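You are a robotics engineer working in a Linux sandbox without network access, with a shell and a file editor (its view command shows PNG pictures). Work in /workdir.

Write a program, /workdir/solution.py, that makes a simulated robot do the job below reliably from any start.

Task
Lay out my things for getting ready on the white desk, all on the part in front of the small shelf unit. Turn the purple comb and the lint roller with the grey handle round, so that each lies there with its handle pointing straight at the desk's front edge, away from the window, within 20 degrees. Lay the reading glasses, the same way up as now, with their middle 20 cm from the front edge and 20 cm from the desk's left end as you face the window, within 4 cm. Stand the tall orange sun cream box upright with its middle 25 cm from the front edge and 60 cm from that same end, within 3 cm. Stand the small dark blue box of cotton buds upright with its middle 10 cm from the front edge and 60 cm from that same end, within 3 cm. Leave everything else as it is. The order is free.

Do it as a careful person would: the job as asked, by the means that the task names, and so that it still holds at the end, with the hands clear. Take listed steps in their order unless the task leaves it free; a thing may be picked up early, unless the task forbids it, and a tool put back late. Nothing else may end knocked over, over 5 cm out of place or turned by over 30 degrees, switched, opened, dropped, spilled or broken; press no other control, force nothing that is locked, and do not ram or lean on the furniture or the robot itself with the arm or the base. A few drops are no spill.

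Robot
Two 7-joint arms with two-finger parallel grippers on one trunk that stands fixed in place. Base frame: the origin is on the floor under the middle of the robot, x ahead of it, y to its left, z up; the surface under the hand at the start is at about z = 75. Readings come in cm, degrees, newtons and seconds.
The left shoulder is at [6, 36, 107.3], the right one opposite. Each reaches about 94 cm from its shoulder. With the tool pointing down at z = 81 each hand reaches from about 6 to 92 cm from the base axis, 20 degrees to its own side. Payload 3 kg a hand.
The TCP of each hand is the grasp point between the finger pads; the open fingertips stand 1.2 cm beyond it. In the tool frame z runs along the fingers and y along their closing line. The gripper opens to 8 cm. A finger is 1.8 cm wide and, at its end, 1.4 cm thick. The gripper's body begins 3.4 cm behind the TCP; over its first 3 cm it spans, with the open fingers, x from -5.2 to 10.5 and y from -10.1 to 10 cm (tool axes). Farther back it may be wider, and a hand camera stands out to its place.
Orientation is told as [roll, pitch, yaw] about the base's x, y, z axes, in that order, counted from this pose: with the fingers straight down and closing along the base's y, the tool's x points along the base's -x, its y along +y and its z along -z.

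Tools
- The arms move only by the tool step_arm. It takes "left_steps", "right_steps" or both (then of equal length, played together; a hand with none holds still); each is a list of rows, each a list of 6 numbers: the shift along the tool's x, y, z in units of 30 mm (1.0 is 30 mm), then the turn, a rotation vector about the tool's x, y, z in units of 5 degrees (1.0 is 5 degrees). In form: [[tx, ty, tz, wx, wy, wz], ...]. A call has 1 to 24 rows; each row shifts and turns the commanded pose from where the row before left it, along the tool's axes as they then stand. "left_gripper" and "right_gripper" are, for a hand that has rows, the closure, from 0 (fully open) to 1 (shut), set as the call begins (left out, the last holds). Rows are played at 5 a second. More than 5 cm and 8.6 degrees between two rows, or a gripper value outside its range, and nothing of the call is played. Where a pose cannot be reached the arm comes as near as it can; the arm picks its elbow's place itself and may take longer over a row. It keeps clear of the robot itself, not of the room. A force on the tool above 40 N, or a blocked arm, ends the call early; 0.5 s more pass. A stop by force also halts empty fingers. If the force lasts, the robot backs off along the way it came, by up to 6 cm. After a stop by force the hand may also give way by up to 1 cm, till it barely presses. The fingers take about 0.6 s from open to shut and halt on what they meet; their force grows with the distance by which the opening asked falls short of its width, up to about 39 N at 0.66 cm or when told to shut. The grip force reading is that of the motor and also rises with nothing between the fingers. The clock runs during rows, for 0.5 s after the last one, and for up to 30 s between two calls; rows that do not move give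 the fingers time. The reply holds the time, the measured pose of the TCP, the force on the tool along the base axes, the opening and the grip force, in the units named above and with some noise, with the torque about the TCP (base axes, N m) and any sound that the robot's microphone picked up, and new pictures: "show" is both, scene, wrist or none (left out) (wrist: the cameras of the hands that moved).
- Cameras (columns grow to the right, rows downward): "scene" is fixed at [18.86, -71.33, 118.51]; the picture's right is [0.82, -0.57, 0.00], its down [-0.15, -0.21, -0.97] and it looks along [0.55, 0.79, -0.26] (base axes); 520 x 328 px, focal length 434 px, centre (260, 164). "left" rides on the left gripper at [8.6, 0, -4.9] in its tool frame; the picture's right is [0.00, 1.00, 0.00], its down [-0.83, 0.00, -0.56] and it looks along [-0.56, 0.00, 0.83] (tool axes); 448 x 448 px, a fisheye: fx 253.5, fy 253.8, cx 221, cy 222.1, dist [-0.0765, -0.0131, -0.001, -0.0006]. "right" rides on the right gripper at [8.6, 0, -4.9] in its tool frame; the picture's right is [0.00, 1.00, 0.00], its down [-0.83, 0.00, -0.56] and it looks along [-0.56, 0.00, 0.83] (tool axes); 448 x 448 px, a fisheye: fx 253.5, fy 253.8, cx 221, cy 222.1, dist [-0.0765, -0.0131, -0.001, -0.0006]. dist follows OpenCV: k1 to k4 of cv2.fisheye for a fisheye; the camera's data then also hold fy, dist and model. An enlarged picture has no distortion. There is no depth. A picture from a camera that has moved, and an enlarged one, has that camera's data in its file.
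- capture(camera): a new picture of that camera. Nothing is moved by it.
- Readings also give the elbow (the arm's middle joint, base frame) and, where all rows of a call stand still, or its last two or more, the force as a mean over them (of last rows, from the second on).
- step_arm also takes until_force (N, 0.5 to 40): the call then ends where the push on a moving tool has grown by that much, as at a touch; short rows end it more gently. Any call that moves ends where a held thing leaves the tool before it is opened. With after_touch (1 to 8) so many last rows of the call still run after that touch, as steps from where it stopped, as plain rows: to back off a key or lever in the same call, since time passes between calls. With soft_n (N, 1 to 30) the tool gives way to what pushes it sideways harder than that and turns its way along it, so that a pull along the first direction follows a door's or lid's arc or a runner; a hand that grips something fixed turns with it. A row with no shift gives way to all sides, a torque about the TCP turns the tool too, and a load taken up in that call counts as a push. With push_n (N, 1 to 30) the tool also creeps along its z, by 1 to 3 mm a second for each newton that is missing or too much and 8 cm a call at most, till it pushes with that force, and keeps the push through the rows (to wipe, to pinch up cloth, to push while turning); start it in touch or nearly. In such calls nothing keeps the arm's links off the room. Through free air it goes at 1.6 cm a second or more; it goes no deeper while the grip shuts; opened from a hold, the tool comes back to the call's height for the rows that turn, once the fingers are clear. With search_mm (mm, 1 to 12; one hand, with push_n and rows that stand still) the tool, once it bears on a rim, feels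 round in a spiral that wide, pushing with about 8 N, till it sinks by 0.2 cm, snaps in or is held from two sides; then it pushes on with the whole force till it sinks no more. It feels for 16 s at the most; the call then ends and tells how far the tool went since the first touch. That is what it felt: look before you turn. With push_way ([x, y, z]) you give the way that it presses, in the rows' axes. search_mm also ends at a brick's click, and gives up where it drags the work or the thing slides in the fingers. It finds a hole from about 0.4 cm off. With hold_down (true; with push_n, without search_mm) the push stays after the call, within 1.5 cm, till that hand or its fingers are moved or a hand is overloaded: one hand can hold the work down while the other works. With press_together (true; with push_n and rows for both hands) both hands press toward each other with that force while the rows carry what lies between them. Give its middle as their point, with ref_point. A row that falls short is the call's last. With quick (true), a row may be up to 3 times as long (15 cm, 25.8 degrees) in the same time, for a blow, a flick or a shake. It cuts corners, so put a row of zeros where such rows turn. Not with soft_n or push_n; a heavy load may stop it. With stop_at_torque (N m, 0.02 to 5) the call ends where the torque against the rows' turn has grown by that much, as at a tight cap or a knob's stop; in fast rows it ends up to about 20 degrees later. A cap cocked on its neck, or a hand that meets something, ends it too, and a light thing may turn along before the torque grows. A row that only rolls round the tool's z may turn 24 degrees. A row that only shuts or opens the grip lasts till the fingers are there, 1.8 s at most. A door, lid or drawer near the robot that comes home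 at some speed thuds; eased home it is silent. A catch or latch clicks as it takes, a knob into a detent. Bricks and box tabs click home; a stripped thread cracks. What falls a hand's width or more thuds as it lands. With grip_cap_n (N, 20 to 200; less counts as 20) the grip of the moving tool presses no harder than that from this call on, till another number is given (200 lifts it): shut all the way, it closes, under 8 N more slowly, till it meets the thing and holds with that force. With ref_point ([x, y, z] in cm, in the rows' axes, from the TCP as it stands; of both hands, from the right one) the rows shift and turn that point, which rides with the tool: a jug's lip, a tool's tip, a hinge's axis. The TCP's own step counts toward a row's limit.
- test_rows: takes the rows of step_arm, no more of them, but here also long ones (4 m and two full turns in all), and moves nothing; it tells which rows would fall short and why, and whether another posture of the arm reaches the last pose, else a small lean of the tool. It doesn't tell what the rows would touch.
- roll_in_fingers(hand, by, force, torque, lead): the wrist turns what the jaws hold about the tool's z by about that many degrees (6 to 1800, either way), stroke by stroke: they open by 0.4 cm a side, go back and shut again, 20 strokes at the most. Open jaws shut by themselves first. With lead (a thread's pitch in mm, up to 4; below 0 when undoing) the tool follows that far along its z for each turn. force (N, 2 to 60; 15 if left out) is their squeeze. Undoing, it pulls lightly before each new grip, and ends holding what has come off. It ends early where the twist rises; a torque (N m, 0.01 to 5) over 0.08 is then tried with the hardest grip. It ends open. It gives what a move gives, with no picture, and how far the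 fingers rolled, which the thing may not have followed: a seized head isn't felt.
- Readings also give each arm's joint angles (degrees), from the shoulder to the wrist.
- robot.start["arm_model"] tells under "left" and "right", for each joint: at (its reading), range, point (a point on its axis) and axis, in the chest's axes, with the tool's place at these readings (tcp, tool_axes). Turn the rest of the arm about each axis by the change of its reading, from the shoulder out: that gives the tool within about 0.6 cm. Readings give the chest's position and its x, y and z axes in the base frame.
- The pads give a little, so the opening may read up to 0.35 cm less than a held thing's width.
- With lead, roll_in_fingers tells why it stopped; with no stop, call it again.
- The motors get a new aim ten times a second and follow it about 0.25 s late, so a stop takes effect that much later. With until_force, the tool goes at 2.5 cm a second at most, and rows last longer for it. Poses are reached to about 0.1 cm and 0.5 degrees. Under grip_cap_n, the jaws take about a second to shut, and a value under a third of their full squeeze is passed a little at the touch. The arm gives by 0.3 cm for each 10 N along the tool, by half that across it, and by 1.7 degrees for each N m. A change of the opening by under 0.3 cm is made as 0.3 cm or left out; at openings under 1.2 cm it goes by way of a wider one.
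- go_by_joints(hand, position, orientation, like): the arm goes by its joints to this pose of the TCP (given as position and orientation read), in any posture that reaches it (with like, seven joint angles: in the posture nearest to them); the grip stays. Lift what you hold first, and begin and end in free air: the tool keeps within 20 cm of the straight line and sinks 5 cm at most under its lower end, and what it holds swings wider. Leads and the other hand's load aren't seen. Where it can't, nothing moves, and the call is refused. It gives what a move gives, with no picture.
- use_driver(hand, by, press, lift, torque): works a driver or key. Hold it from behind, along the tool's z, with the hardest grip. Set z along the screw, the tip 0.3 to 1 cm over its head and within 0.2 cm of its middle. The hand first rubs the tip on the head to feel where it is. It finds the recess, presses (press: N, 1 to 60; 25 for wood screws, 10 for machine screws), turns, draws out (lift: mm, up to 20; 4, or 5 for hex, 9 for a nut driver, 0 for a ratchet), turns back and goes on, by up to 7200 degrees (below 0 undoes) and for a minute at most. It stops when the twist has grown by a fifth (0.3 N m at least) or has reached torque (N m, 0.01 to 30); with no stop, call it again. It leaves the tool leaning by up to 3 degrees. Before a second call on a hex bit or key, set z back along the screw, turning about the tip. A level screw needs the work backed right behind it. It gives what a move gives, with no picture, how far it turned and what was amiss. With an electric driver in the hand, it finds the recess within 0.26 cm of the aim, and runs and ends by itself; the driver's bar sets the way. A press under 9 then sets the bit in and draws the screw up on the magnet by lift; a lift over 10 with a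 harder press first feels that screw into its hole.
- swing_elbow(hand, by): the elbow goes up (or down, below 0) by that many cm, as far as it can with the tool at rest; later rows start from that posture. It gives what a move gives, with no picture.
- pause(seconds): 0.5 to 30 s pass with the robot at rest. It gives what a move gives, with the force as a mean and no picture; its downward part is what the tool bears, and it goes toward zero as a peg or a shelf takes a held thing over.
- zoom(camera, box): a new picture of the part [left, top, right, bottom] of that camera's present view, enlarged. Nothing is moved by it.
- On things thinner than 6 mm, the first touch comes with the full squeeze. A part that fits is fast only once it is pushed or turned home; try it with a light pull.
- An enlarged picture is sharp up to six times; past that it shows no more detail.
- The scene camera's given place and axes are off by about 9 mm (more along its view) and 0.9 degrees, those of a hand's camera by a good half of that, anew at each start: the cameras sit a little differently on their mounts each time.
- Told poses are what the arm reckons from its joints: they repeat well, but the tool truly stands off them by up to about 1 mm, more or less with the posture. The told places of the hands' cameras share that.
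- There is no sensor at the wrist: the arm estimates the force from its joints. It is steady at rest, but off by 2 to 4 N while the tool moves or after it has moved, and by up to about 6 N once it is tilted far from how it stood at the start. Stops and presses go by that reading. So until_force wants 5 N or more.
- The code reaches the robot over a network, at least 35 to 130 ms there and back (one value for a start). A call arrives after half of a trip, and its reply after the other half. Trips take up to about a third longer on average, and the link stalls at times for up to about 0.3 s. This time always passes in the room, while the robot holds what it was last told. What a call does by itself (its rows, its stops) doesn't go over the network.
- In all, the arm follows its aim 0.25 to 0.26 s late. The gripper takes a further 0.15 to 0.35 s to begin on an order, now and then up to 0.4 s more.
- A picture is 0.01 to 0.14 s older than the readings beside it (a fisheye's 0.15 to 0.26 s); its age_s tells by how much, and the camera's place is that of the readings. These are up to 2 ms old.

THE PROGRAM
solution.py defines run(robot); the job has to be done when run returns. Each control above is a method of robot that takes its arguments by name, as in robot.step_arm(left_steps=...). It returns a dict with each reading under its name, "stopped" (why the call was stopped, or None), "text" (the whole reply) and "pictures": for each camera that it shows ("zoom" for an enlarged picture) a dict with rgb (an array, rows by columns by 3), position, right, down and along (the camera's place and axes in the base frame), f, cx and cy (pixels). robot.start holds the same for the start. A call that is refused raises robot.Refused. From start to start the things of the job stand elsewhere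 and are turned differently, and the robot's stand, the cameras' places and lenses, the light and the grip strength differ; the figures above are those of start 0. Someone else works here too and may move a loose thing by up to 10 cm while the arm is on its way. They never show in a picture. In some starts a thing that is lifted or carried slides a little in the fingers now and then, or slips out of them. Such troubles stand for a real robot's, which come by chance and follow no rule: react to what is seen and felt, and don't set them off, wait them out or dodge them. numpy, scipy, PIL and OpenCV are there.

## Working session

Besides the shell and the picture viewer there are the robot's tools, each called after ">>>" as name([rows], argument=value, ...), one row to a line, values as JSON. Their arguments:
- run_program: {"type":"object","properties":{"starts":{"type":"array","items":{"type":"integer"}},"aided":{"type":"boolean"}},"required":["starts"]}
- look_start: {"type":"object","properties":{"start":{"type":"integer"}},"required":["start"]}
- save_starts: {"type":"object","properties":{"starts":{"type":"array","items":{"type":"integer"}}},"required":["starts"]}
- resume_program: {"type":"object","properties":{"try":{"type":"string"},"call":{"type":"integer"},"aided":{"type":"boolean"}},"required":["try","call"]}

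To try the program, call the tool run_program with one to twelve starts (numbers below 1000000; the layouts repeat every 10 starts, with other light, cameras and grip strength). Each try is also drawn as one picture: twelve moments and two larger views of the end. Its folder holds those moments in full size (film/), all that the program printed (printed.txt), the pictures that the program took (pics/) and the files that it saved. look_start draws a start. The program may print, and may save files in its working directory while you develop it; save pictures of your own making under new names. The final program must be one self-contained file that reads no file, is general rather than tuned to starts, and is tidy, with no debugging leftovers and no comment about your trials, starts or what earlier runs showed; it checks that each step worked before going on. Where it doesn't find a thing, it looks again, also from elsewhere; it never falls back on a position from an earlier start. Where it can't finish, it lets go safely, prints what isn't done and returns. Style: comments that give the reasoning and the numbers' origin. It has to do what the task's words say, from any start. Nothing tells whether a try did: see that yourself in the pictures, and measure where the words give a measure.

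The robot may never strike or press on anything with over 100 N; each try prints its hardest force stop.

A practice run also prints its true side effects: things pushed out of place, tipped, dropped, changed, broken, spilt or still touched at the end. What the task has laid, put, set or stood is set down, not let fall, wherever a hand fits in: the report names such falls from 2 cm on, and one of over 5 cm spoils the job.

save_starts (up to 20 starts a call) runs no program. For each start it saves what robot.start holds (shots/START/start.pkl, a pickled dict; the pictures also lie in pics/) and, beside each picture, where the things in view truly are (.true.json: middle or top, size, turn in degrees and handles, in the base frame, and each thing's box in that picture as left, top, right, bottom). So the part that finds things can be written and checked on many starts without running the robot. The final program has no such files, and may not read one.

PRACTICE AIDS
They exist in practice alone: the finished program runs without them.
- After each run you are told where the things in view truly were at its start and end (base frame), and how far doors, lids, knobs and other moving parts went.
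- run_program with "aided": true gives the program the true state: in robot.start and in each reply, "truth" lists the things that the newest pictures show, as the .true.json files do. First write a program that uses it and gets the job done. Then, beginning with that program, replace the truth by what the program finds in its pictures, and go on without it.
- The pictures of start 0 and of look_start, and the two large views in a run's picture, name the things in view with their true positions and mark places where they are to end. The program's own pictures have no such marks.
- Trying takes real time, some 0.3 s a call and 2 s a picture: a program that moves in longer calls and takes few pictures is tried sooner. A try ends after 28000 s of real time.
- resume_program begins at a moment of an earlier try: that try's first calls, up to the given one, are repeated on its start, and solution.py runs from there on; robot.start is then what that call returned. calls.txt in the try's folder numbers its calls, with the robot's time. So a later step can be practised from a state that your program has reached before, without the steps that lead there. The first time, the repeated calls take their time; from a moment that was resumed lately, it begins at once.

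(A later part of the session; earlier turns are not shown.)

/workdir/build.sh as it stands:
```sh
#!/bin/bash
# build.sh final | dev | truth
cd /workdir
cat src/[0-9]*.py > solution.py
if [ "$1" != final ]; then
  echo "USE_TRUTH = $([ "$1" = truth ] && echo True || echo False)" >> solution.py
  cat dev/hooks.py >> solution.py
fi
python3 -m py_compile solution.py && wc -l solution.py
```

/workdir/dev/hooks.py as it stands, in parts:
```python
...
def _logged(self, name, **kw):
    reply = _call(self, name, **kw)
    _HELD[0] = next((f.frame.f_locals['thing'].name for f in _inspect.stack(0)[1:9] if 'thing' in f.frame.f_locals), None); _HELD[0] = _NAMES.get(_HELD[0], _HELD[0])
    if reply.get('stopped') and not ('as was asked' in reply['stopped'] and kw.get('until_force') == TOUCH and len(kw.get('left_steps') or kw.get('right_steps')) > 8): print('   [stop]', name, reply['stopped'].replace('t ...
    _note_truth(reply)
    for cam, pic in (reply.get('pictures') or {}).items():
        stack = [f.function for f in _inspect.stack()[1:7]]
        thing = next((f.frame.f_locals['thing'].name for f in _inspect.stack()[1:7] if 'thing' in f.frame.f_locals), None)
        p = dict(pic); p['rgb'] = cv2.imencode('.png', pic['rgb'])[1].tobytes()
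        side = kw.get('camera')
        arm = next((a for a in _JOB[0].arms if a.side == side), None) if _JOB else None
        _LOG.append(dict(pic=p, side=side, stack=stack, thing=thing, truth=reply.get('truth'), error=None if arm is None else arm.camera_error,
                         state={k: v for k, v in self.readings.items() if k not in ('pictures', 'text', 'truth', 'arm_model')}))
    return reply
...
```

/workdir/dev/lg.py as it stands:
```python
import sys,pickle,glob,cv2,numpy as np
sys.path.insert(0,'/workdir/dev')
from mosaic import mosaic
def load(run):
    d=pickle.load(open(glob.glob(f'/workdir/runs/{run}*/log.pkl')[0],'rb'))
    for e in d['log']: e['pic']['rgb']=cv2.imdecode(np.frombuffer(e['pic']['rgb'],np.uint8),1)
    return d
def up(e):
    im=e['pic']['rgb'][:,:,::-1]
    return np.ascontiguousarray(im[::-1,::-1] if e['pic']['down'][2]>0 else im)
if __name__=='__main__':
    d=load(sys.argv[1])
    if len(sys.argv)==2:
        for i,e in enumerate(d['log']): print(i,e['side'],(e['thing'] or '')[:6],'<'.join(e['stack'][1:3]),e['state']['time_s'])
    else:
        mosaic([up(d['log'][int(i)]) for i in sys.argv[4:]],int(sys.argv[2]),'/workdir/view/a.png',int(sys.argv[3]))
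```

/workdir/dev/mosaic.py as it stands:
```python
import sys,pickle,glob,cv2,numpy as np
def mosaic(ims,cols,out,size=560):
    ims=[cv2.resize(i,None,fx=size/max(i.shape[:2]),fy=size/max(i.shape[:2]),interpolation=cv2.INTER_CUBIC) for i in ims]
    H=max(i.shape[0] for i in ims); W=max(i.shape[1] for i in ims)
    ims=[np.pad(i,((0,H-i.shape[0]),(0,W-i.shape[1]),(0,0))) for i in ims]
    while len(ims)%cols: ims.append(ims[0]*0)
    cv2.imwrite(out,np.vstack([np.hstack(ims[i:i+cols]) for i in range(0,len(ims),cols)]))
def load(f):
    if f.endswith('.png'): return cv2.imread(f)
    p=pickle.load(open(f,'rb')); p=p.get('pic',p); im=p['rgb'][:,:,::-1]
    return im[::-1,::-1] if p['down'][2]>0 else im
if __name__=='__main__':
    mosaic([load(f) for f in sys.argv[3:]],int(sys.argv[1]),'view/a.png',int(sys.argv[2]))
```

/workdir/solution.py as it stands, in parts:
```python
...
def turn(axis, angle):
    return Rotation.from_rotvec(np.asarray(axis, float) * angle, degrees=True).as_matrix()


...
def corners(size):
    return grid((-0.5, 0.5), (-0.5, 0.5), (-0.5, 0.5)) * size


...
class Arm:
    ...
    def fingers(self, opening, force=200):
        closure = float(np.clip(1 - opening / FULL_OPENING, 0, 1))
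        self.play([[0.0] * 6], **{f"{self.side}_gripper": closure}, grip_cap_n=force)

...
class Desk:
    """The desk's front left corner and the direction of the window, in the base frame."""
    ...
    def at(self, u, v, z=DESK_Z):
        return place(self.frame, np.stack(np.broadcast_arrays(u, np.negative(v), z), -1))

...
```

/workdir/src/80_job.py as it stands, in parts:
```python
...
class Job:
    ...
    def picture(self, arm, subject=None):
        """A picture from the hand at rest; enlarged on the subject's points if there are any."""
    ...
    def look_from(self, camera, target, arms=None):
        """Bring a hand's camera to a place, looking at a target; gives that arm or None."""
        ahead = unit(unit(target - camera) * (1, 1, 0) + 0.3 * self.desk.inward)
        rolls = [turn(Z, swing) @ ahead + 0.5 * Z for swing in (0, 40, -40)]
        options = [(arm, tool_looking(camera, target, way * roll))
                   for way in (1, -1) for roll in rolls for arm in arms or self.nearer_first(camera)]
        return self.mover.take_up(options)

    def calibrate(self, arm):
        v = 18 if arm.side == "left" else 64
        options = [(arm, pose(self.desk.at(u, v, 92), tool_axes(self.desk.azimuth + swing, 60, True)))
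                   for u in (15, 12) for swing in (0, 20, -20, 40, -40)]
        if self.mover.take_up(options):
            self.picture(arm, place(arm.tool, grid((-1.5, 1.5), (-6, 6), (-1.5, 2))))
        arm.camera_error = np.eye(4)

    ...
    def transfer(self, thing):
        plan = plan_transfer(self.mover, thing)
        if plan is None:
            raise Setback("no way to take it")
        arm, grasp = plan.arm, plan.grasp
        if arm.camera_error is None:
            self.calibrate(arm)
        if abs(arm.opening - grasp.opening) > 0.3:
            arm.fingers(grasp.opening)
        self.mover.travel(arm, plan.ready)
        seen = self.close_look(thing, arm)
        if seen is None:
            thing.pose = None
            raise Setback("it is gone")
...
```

View /workdir/view/a.png

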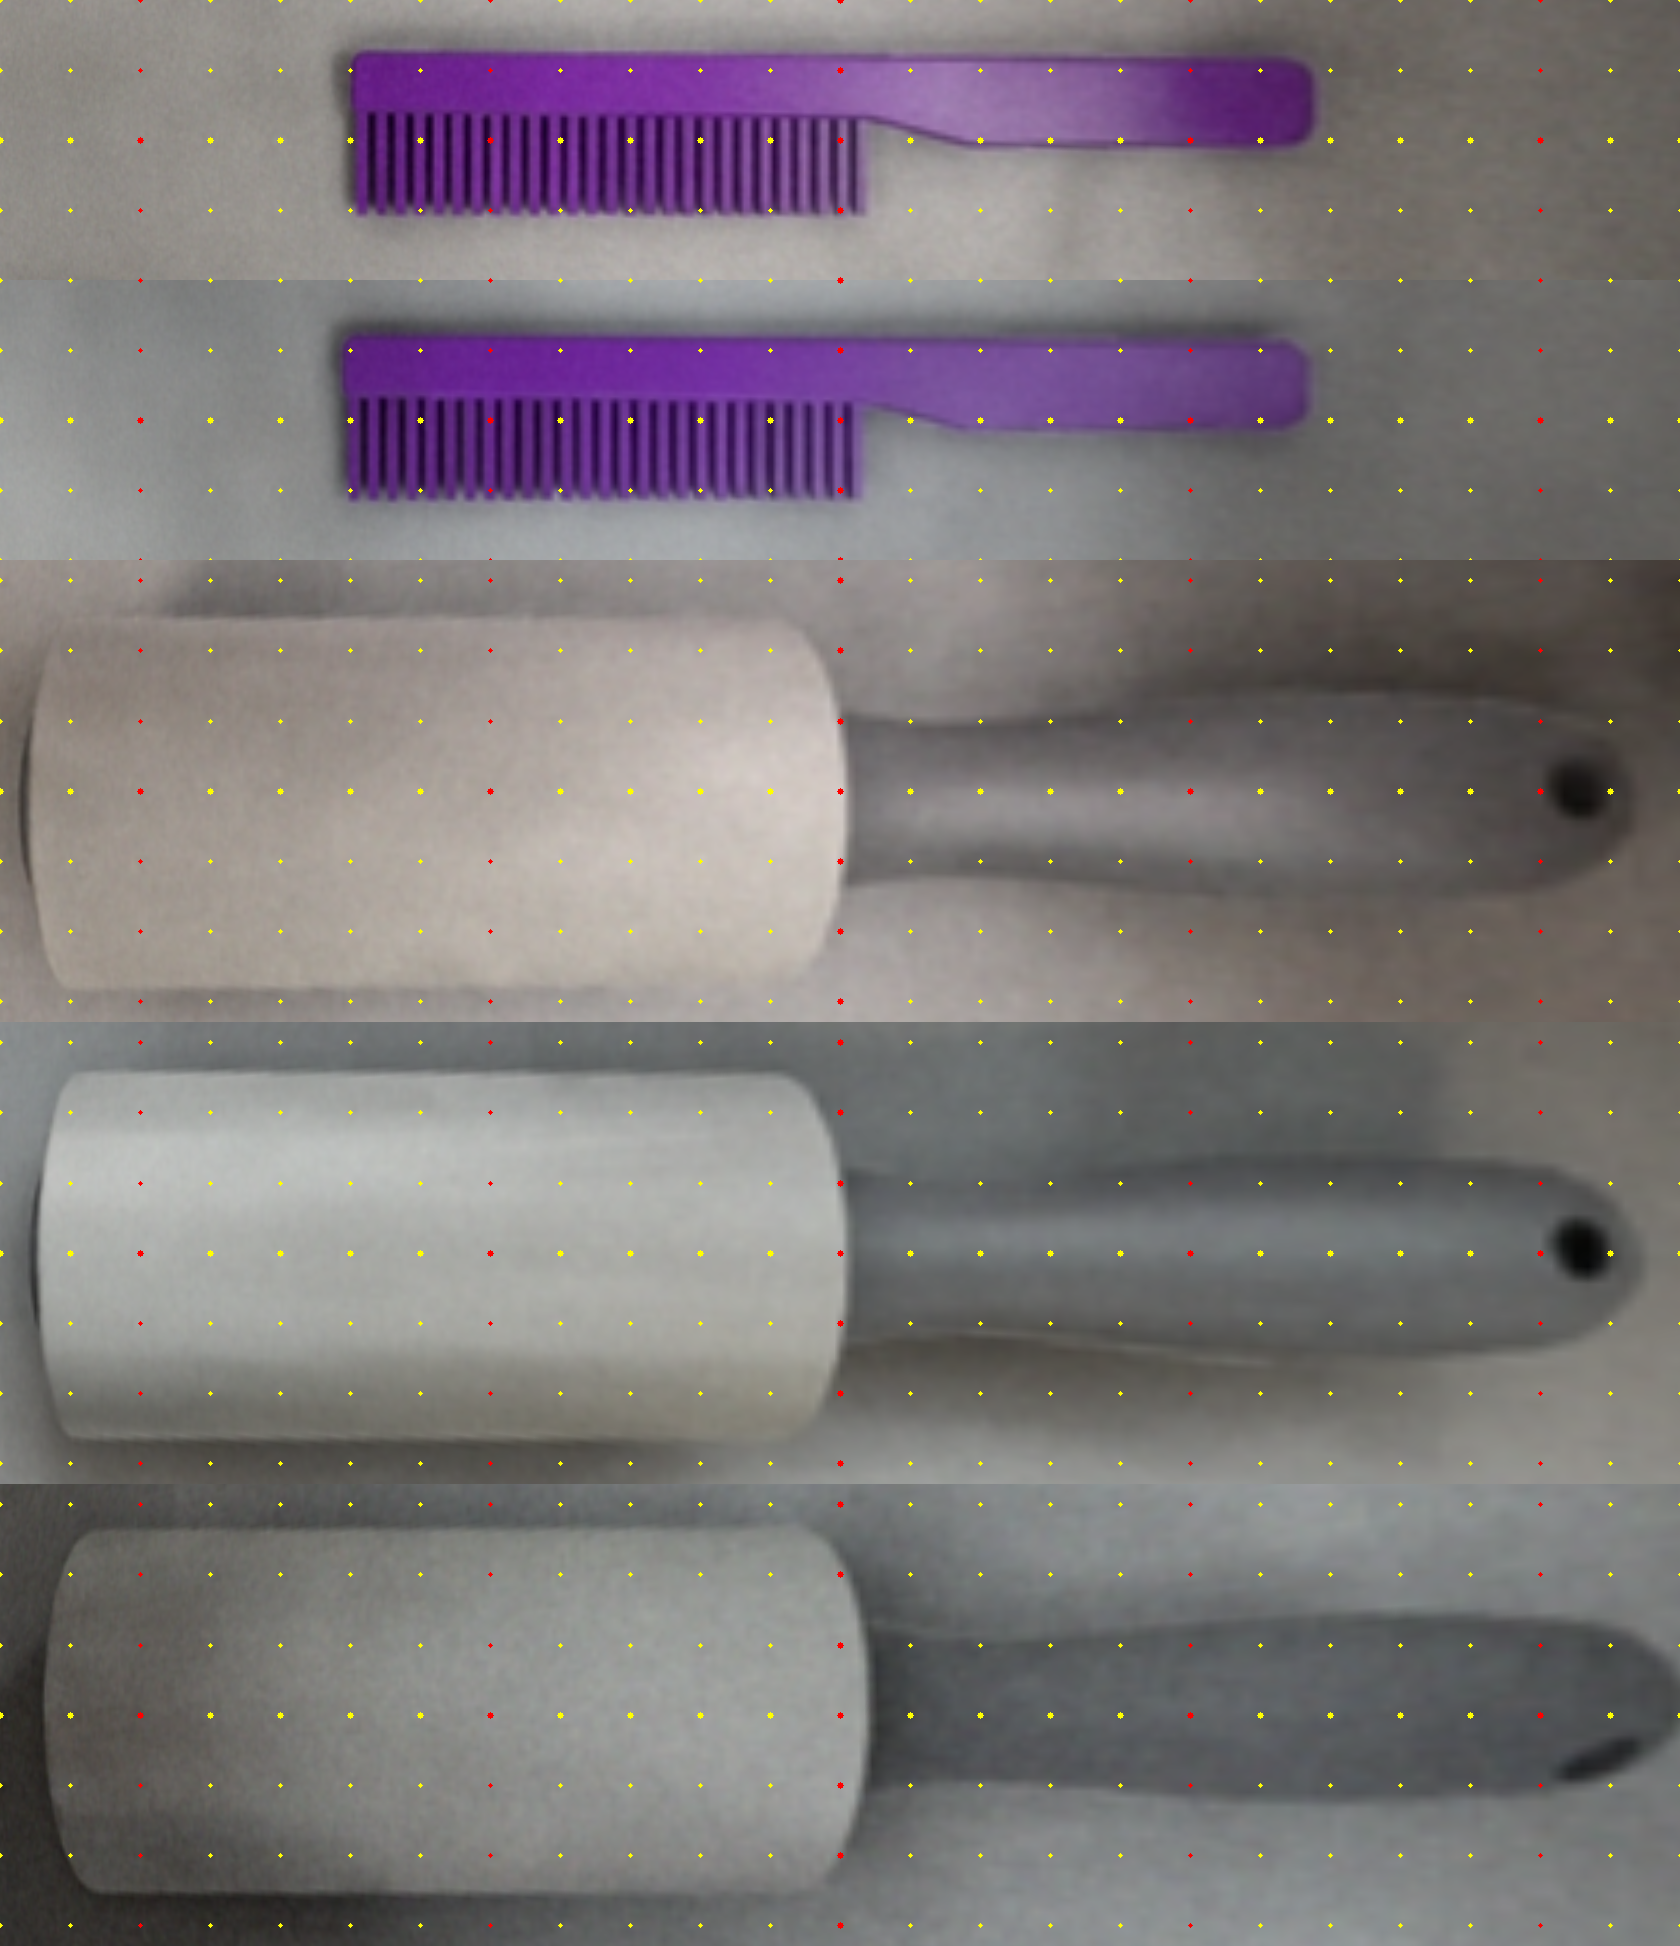

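```bash
cd /workdir && python3 dev/lg.py 006_start11 | sed -n 20,23p; grep -n "" runs/006_start11/calls.txt | sed -n 92,100p; sed -i 's/error=None if arm is None else arm.camera_error/error=None if arm is None else arm.camera_shift/' dev/hooks.py; sed -i 's/camera_error = np.eye(4)/camera_shift = np.zeros(3)/; s/arm.camera_error is None/arm.camera_shift is None/' src/80_job.py; grep -n "arm_model" -r runs/006_start11/printed.txt | head -1
./build.sh truth && cat >> solution.py <<'EOF'
def _run(self):
    self.desk = self.mover.desk = Desk(np.array([52., 52, 75]) - turn(Z, 45) @ [16.7, -39, 0], 45)
    self.things = self.mover.things = []
    target = self.desk.at(20, 20, 76.4)
    for arm in self.arms: arm.fingers(8)
    for du, dv, dz in ((-22, 0, 14), (-16, 16, 14), (-16, -16, 14), (0, 24, 16), (0, -22, 18), (-5, 0, 27), (-8, 8, 26), (2, 8, 36), (-25, 8, 10), (-12, 0, 22)):
        camera = self.desk.at(20 + du, 20 + dv, 76.4 + dz)
        arm = self.look_from(camera, target, self.arms[:1])
        print(du, dv, dz, arm is not None)
        if arm: self.picture(arm, target + corners(np.array([11, 11, 3])))
Job.run = _run
EOF
```

```text
19 left readin transfer<run 113.4
20 left readin close_look<transfer 123.9
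21 left blue b locate<run 128.7
22 left blue b close_look<transfer 138.1
92:92 120.1 s step_arm
93:93 121.3 s step_arm
94:94 122.7 s step_arm
95:95 123.9 s pause
96:96 124.0 s zoom
97:97 126.5 s go_by_joints
98:98 127.5 s go_by_joints
99:99 128.7 s pause
100:100 128.8 s zoom
1308 solution.py
```

```bash
cd /workdir && ls && wc -l src/*.py dev/*.py && cat build.sh && cat src/10_geometry.py src/20_arm.py
```

```text
__pycache__
build.sh
dev
pics
runs
shots
solution.py
src
start0
view
  108 src/10_geometry.py
  215 src/20_arm.py
  159 src/30_room.py
  107 src/40_view.py
  151 src/50_vision.py
  218 src/60_things.py
  109 src/70_plan.py
  177 src/80_job.py
   75 dev/base.py
   38 dev/core.py
   63 dev/hooks.py
   16 dev/lg.py
   13 dev/mosaic.py
   17 dev/sel.py
   24 dev/t1.py
   40 dev/t2.py
   22 dev/t3.py
   22 dev/t4.py
   19 dev/t5.py
   26 dev/t6.py
   16 dev/t7.py
   22 dev/t8.py
 1657 total
#!/bin/bash
# build.sh final | dev | truth
cd /workdir
cat src/[0-9]*.py > solution.py
if [ "$1" != final ]; then
  echo "USE_TRUTH = $([ "$1" = truth ] && echo True || echo False)" >> solution.py
  cat dev/hooks.py >> solution.py
fi
python3 -m py_compile solution.py && wc -l solution.py
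import itertools
import warnings
from dataclasses import dataclass

import cv2
import numpy as np
from scipy import ndimage
from scipy.optimize import least_squares
from scipy.spatial.transform import Rotation

# ----------------------------------------------------------------------------
# Geometry.  Lengths are cm, angles degrees (joints: radians); a pose is a 4 x 4
# matrix in the base frame.
# ----------------------------------------------------------------------------

X, Y, Z = np.eye(3)
TOOL_DOWN = np.diag([-1.0, 1.0, -1.0])  # the tool's axes at orientation [0, 0, 0]


class Setback(Exception):
    """A step did not work out; the caller looks again and tries anew."""


def unit(vector):
    vector = np.asarray(vector, float)
    return vector / (np.linalg.norm(vector, axis=-1, keepdims=True) + 1e-12)


def wrap(angle):
    return (angle + 180.0) % 360.0 - 180.0


def turn(axis, angle):
    return Rotation.from_rotvec(np.asarray(axis, float) * angle, degrees=True).as_matrix()


def pose(position=(0, 0, 0), axes=np.eye(3)):
    matrix = np.eye(4)
    matrix[:3, :3], matrix[:3, 3] = axes, position
    return matrix


def inverse(matrix):
    return pose(-matrix[:3, :3].T @ matrix[:3, 3], matrix[:3, :3].T)


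def place(matrix, points):
    """Points of a frame, told in the frame that it stands in."""
    return np.asarray(points, float) @ matrix[:3, :3].T + matrix[:3, 3]


def shifted(matrix, shift):
    return pose(matrix[:3, 3] + shift, matrix[:3, :3])


def heading(vector):
    return np.degrees(np.arctan2(vector[1], vector[0]))


def apart(first, second):
    """The distance and the angle between two poses."""
    angle = Rotation.from_matrix(first[:3, :3].T @ second[:3, :3]).magnitude()
    return np.linalg.norm(first[:3, 3] - second[:3, 3]), np.degrees(angle)


def between(first, second, length, angle):
    """Poses on the straight way to `second`, at most `length` and `angle` apart."""
    distance, swing = apart(first, second)
    count = max(1, int(np.ceil(max(distance / length, swing / angle) - 1e-6)))
    axis = Rotation.from_matrix(first[:3, :3].T @ second[:3, :3]).as_rotvec(degrees=True)
    return [pose(first[:3, 3] + part * (second[:3, 3] - first[:3, 3]), first[:3, :3] @ turn(axis, part))
            for part in np.arange(1, count + 1) / count]


def tool_axes(azimuth, tilt, camera_on_top):
    """Fingers raised by `tilt` from straight down toward `azimuth`, closing level."""
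    return turn(Z, azimuth) @ turn(Y, -tilt) @ TOOL_DOWN @ turn(Z, 180 * camera_on_top)


def grid(xs, ys, zs):
    return np.array(list(itertools.product(xs, ys, zs)), float)


def corners(size):
    return grid((-0.5, 0.5), (-0.5, 0.5), (-0.5, 0.5)) * size


def clearance(balls, blocks):
    """The smallest gap between balls (..., n, 4: middle and radius) and blocks (pose, size)."""
    gap = np.full(balls.shape[:-2], 99.0)
    for where, size in blocks:
        outside = np.abs((balls[..., :3] - where[:3, 3]) @ where[:3, :3]) - np.asarray(size) / 2
        distance = np.linalg.norm(np.maximum(outside, 0), axis=-1) + np.minimum(outside.max(-1), 0)
        gap = np.minimum(gap, (distance - balls[..., 3]).min(-1))
    return gap


def balls_at(points, radius):
    points = np.atleast_2d(np.asarray(points, float))
    return np.column_stack([points, np.full(len(points), radius)])


def place_balls(matrix, balls):
    """Balls of a frame (or of a stack of frames), told in the base frame."""
    middles = balls[:, :3] @ np.swapaxes(matrix[..., :3, :3], -1, -2) + matrix[..., None, :3, 3]
    return np.concatenate([middles, np.broadcast_to(balls[:, 3:], middles.shape[:-1] + (1,))], -1)


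# ----------------------------------------------------------------------------
# The arms: kinematics, a rough shape for keeping clear of things, and moves.
# ----------------------------------------------------------------------------

FULL_OPENING = 8.0
FINGERTIP = 1.2      # the fingertips stand this far beyond the TCP
FINGER_WIDTH = 1.8
CAMERA_MOUNT = pose((8.6, 0, -4.9), np.column_stack([Y, unit((-0.827, 0, -0.562)), unit((-0.562, 0, 0.827))]))
STRETCHED_ELBOW = np.radians(28)  # the elbow's reading at which the arm is longest

# The hand in the tool frame.  The spans are the data sheet's; the thickness of
# the body (4.4 cm) and its add-ons were measured in pictures of the hand.
HAND = np.vstack([
    balls_at(grid((-2.2, 2.2), np.linspace(-10.1, 10.1, 11), (-3.4,)), 0.0),  # edges of the body's face
    balls_at(grid((0,), np.linspace(-8, 8, 5), (-5.7,)), 2.3),
    balls_at(grid((0,), np.linspace(-7.5, 7.5, 5), (-9.0,)), 3.0),
    balls_at(grid((-5.2,), (-1.7, 1.7), (-5.0, -9.0)), 0.0),                  # box opposite the camera
    balls_at((9.2, 0, -5.9), 1.8), balls_at((5.0, 0, -8.0), 1.2),             # camera and its stalk
    balls_at(grid((0,), (0,), (-13, -18, -23)), 4.8),                         # last link
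    balls_at(grid((-5.0,), (-5.0, 5.0), (-13.0,)), 2.5),                      # its button housing
])


def hand_balls(opening):
    """The hand with its fingers, which thicken from 1.4 cm at the tip toward the body."""
    side = opening / 2
    edges = (-FINGER_WIDTH / 2, FINGER_WIDTH / 2)
    tips = grid(edges, (-side - 1.4, -side, side, side + 1.4), (FINGERTIP,))
    roots = grid((0,), (-side - 1.4, side + 1.4), (-0.6, -2.4))
    return np.vstack([HAND, balls_at(tips, 0.0), balls_at(roots, 1.0)])


class Arm:
    """One arm.  `link` is the robot together with its latest readings."""

    def __init__(self, link, side):
        self.link, self.side = link, side
        start = link.robot.start
        model = start["arm_model"][side]
        chest = pose(start["chest position"], np.array(start["chest axes"]).T)
        self.zero = np.radians(model["at"])
        self.low, self.high = np.radians(model["range"]).T
        self.low[3] = STRETCHED_ELBOW
        self.pivots = place(chest, model["point"])
        self.axes = unit(np.array(model["axis"]) @ chest[:3, :3].T)
        self.cross = np.array([np.cross(np.eye(3), axis) for axis in self.axes])
        tool = chest @ pose(model["tcp"], np.array(model["tool_axes"]).T)
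        self.tool_at_zero = pose(tool[:3, 3], Rotation.from_matrix(tool[:3, :3]).as_matrix())
        self.shoulder = self.pivots[1]
        self.load = np.zeros((0, 4))   # balls round a held thing, in the tool frame
        self.camera_shift = None       # from the camera's told place to its true one, once measured

    # Readings

    def reading(self, name):
        return self.link.readings[f"{self.side}_{name}"]

    @property
    def tool(self):
        axes = Rotation.from_euler("xyz", self.reading("orientation"), degrees=True).as_matrix()
        return pose(self.reading("position"), axes @ TOOL_DOWN)

    @property
    def joints(self):
        return np.radians(self.reading("joint angles"))

    @property
    def opening(self):
        return self.reading("grip_width")

    # Kinematics, on stacks of postures

    def forward(self, joints):
        """Tool poses, and each joint's pivot and axis."""
        change = np.atleast_2d(joints) - self.zero
        count = len(change)
        spin, shift = np.tile(np.eye(3), (count, 1, 1)), np.zeros((count, 3))
        pivots, axes = np.empty((count, 7, 3)), np.empty((count, 7, 3))
        for i, cross in enumerate(self.cross):
            pivots[:, i], axes[:, i] = spin @ self.pivots[i] + shift, spin @ self.axes[i]
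            angle = change[:, i, None, None]
            spin = spin @ (np.eye(3) + np.sin(angle) * cross + (1 - np.cos(angle)) * (cross @ cross))
            shift = pivots[:, i] - spin @ self.pivots[i]
        moved = np.tile(np.eye(4), (count, 1, 1))
        moved[:, :3, :3], moved[:, :3, 3] = spin, shift
        return moved @ self.tool_at_zero, pivots, axes

    def solve(self, target, joints, rounds=8, relax=0):
        """Postures near `joints` that reach the target, and which of them do.

        In the first `relax` rounds the spare freedom moves joints off their limits.
        """
        joints = np.array(np.atleast_2d(joints), float)
        for step in range(rounds + 1):
            tools, pivots, axes = self.forward(joints)
            twist = Rotation.from_matrix(target[:3, :3] @ np.swapaxes(tools[:, :3, :3], 1, 2)).as_rotvec()
            error = np.hstack([target[:3, 3] - tools[:, :3, 3], 30 * twist])  # a radian counts as 30 cm
            size = np.linalg.norm(error, axis=1)
            if step == rounds or (step >= relax and size.max() < 0.01):
                return joints, size < 0.05
            rates = np.concatenate([np.cross(axes, tools[:, None, :3, 3] - pivots), 30 * axes], 2)
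            jacobian = np.swapaxes(rates, 1, 2)
            solver = rates @ np.linalg.inv(jacobian @ rates + (0.1 + size)[:, None, None] * np.eye(6))
            ease = np.zeros_like(joints)
            if step < relax:
                ease = 0.15 * (np.exp((self.low - joints) / 0.4) - np.exp((joints - self.high) / 0.4))
            change = ease + (solver @ (error[..., None] - jacobian @ ease[..., None]))[..., 0]
            change *= np.minimum(1, 0.35 / (np.abs(change).max(1, keepdims=True) + 1e-9))
            joints = np.clip(joints + change, self.low, self.high)

    def postures(self, target, count=40):
        """Distinct postures that reach the target, with the upper arm leaning forward or upright."""
        wrist_reach = np.linalg.norm(place(target, (0, 0, -20.7)) - self.shoulder)
        if wrist_reach > 81:  # upper arm, forearm and the wrist's offset, end to end
            return np.zeros((0, 7))
        rng = np.random.default_rng(1)
        seeds = rng.uniform(np.radians([-50, -40, -90, 50, -140, 10, -190]),
                            np.radians([70, 70, 90, 140, 140, 130, 100]), (count, 7))
        joints, reached = self.solve(target, np.vstack([self.joints, seeds]), rounds=40, relax=22)
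        kept = []
        for posture in joints[reached & (np.abs(joints[:, 0]) < np.radians(100))]:
            if all(np.abs(posture - other).max() > 0.25 for other in kept):
                kept.append(posture)
        return np.array(kept).reshape(-1, 7)

    def follow(self, joints, targets, relax=0):
        """Carry each posture along the targets: (postures, targets, 7), and which ones get through."""
        way, through = [], np.ones(len(joints), bool)
        for target in targets:
            moved, reached = self.solve(target, joints, rounds=relax + 7, relax=relax)
            through &= reached & (np.abs(moved - joints).max(1) < 0.6)
            joints = moved
            way.append(joints)
        return np.stack(way, 1), through

    def spare(self, joints):
        """Degrees left to the nearest joint limit."""
        return np.degrees(np.minimum(joints - self.low, self.high - joints).min(-1))

    def shape(self, joints):
        """Balls round the upper arm, round the forearm and round the hand with its load."""
        tools, pivots, axes = self.forward(joints)
        shoulder, elbow, wrist = pivots[:, 1], pivots[:, 3], pivots[:, 4]

        def chain(points, radius):
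            return np.concatenate([np.stack(points, 1), np.full((len(tools), len(points), 1), radius)], 2)

        upper = chain([shoulder + part * (elbow - shoulder) for part in (0.35, 0.7, 1.0)], 8.5)
        fore = chain([elbow + part * (wrist - elbow) for part in (0.3, 0.55, 0.8)]
                     + [wrist + 4 * axes[:, 5], wrist - 4 * axes[:, 5]], 6.5)
        return upper, fore, place_balls(tools, np.vstack([hand_balls(self.opening), self.load]))

    # Moves

    def play(self, rows, **options):
        reply = None
        for first in range(0, len(rows), 24):
            reply = self.link.call("step_arm", **{f"{self.side}_steps": rows[first:first + 24]}, **options)
            if reply["stopped"]:
                break
        return reply["stopped"]

    def line(self, target, step=2.0, **options):
        """Go straight to a pose by `step` cm a row; gives the reason for a stop, or None."""
        way = [self.tool] + between(self.tool, target, step, 6.0)
        rows = []
        for before, after in zip(way, way[1:]):
            change = inverse(before) @ after
            twist = Rotation.from_matrix(change[:3, :3]).as_rotvec(degrees=True)
            rows.append([*(change[:3, 3] / 3).tolist(), *(twist / 5).tolist()])  # units of 3 cm and 5 degrees
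        return self.play(rows, **options)

    def reach(self, target, step=2.0, **options):
        """Like line, for moves that have to arrive."""
        stopped = self.line(target, step, **options)
        distance, angle = apart(self.tool, target)
        if stopped or distance > 0.6 or angle > 2.5:
            raise Setback(f"the {self.side} hand fell short by {distance:.1f} cm ({stopped or 'no stop'})")

    def fingers(self, opening, force=200):
        closure = float(np.clip(1 - opening / FULL_OPENING, 0, 1))
        self.play([[0.0] * 6], **{f"{self.side}_gripper": closure}, grip_cap_n=force)

    def hop(self, joints, splits=2):
        """Go to a posture by the joints; a hop that the robot refuses is made in halves."""
        target = self.forward(joints)[0][0]
        with warnings.catch_warnings():
            warnings.simplefilter("ignore")  # level fingers make the three angles ambiguous, not wrong
            angles = Rotation.from_matrix(target[:3, :3] @ TOOL_DOWN).as_euler("xyz", degrees=True)
        try:
            reply = self.link.call("go_by_joints", hand=self.side, position=target[:3, 3].tolist(),
                                   orientation=angles.tolist(), like=np.degrees(joints).tolist())
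        except self.link.robot.Refused as refusal:
            if not splits:
                raise Setback(f"the {self.side} arm refuses a move: {refusal}")
            self.hop((self.joints + joints) / 2, splits - 1)
            self.hop(joints, splits - 1)
            return
        if reply["stopped"]:
            raise Setback(f"the {self.side} arm was stopped: {reply['stopped']}")


class Link:
    """The robot, with the readings of its latest reply."""

    def __init__(self, robot):
        self.robot, self.readings = robot, robot.start

    def call(self, name, **arguments):
        reply = getattr(self.robot, name)(**arguments)
        if "left_position" in reply:
            self.readings = reply
        return reply
```

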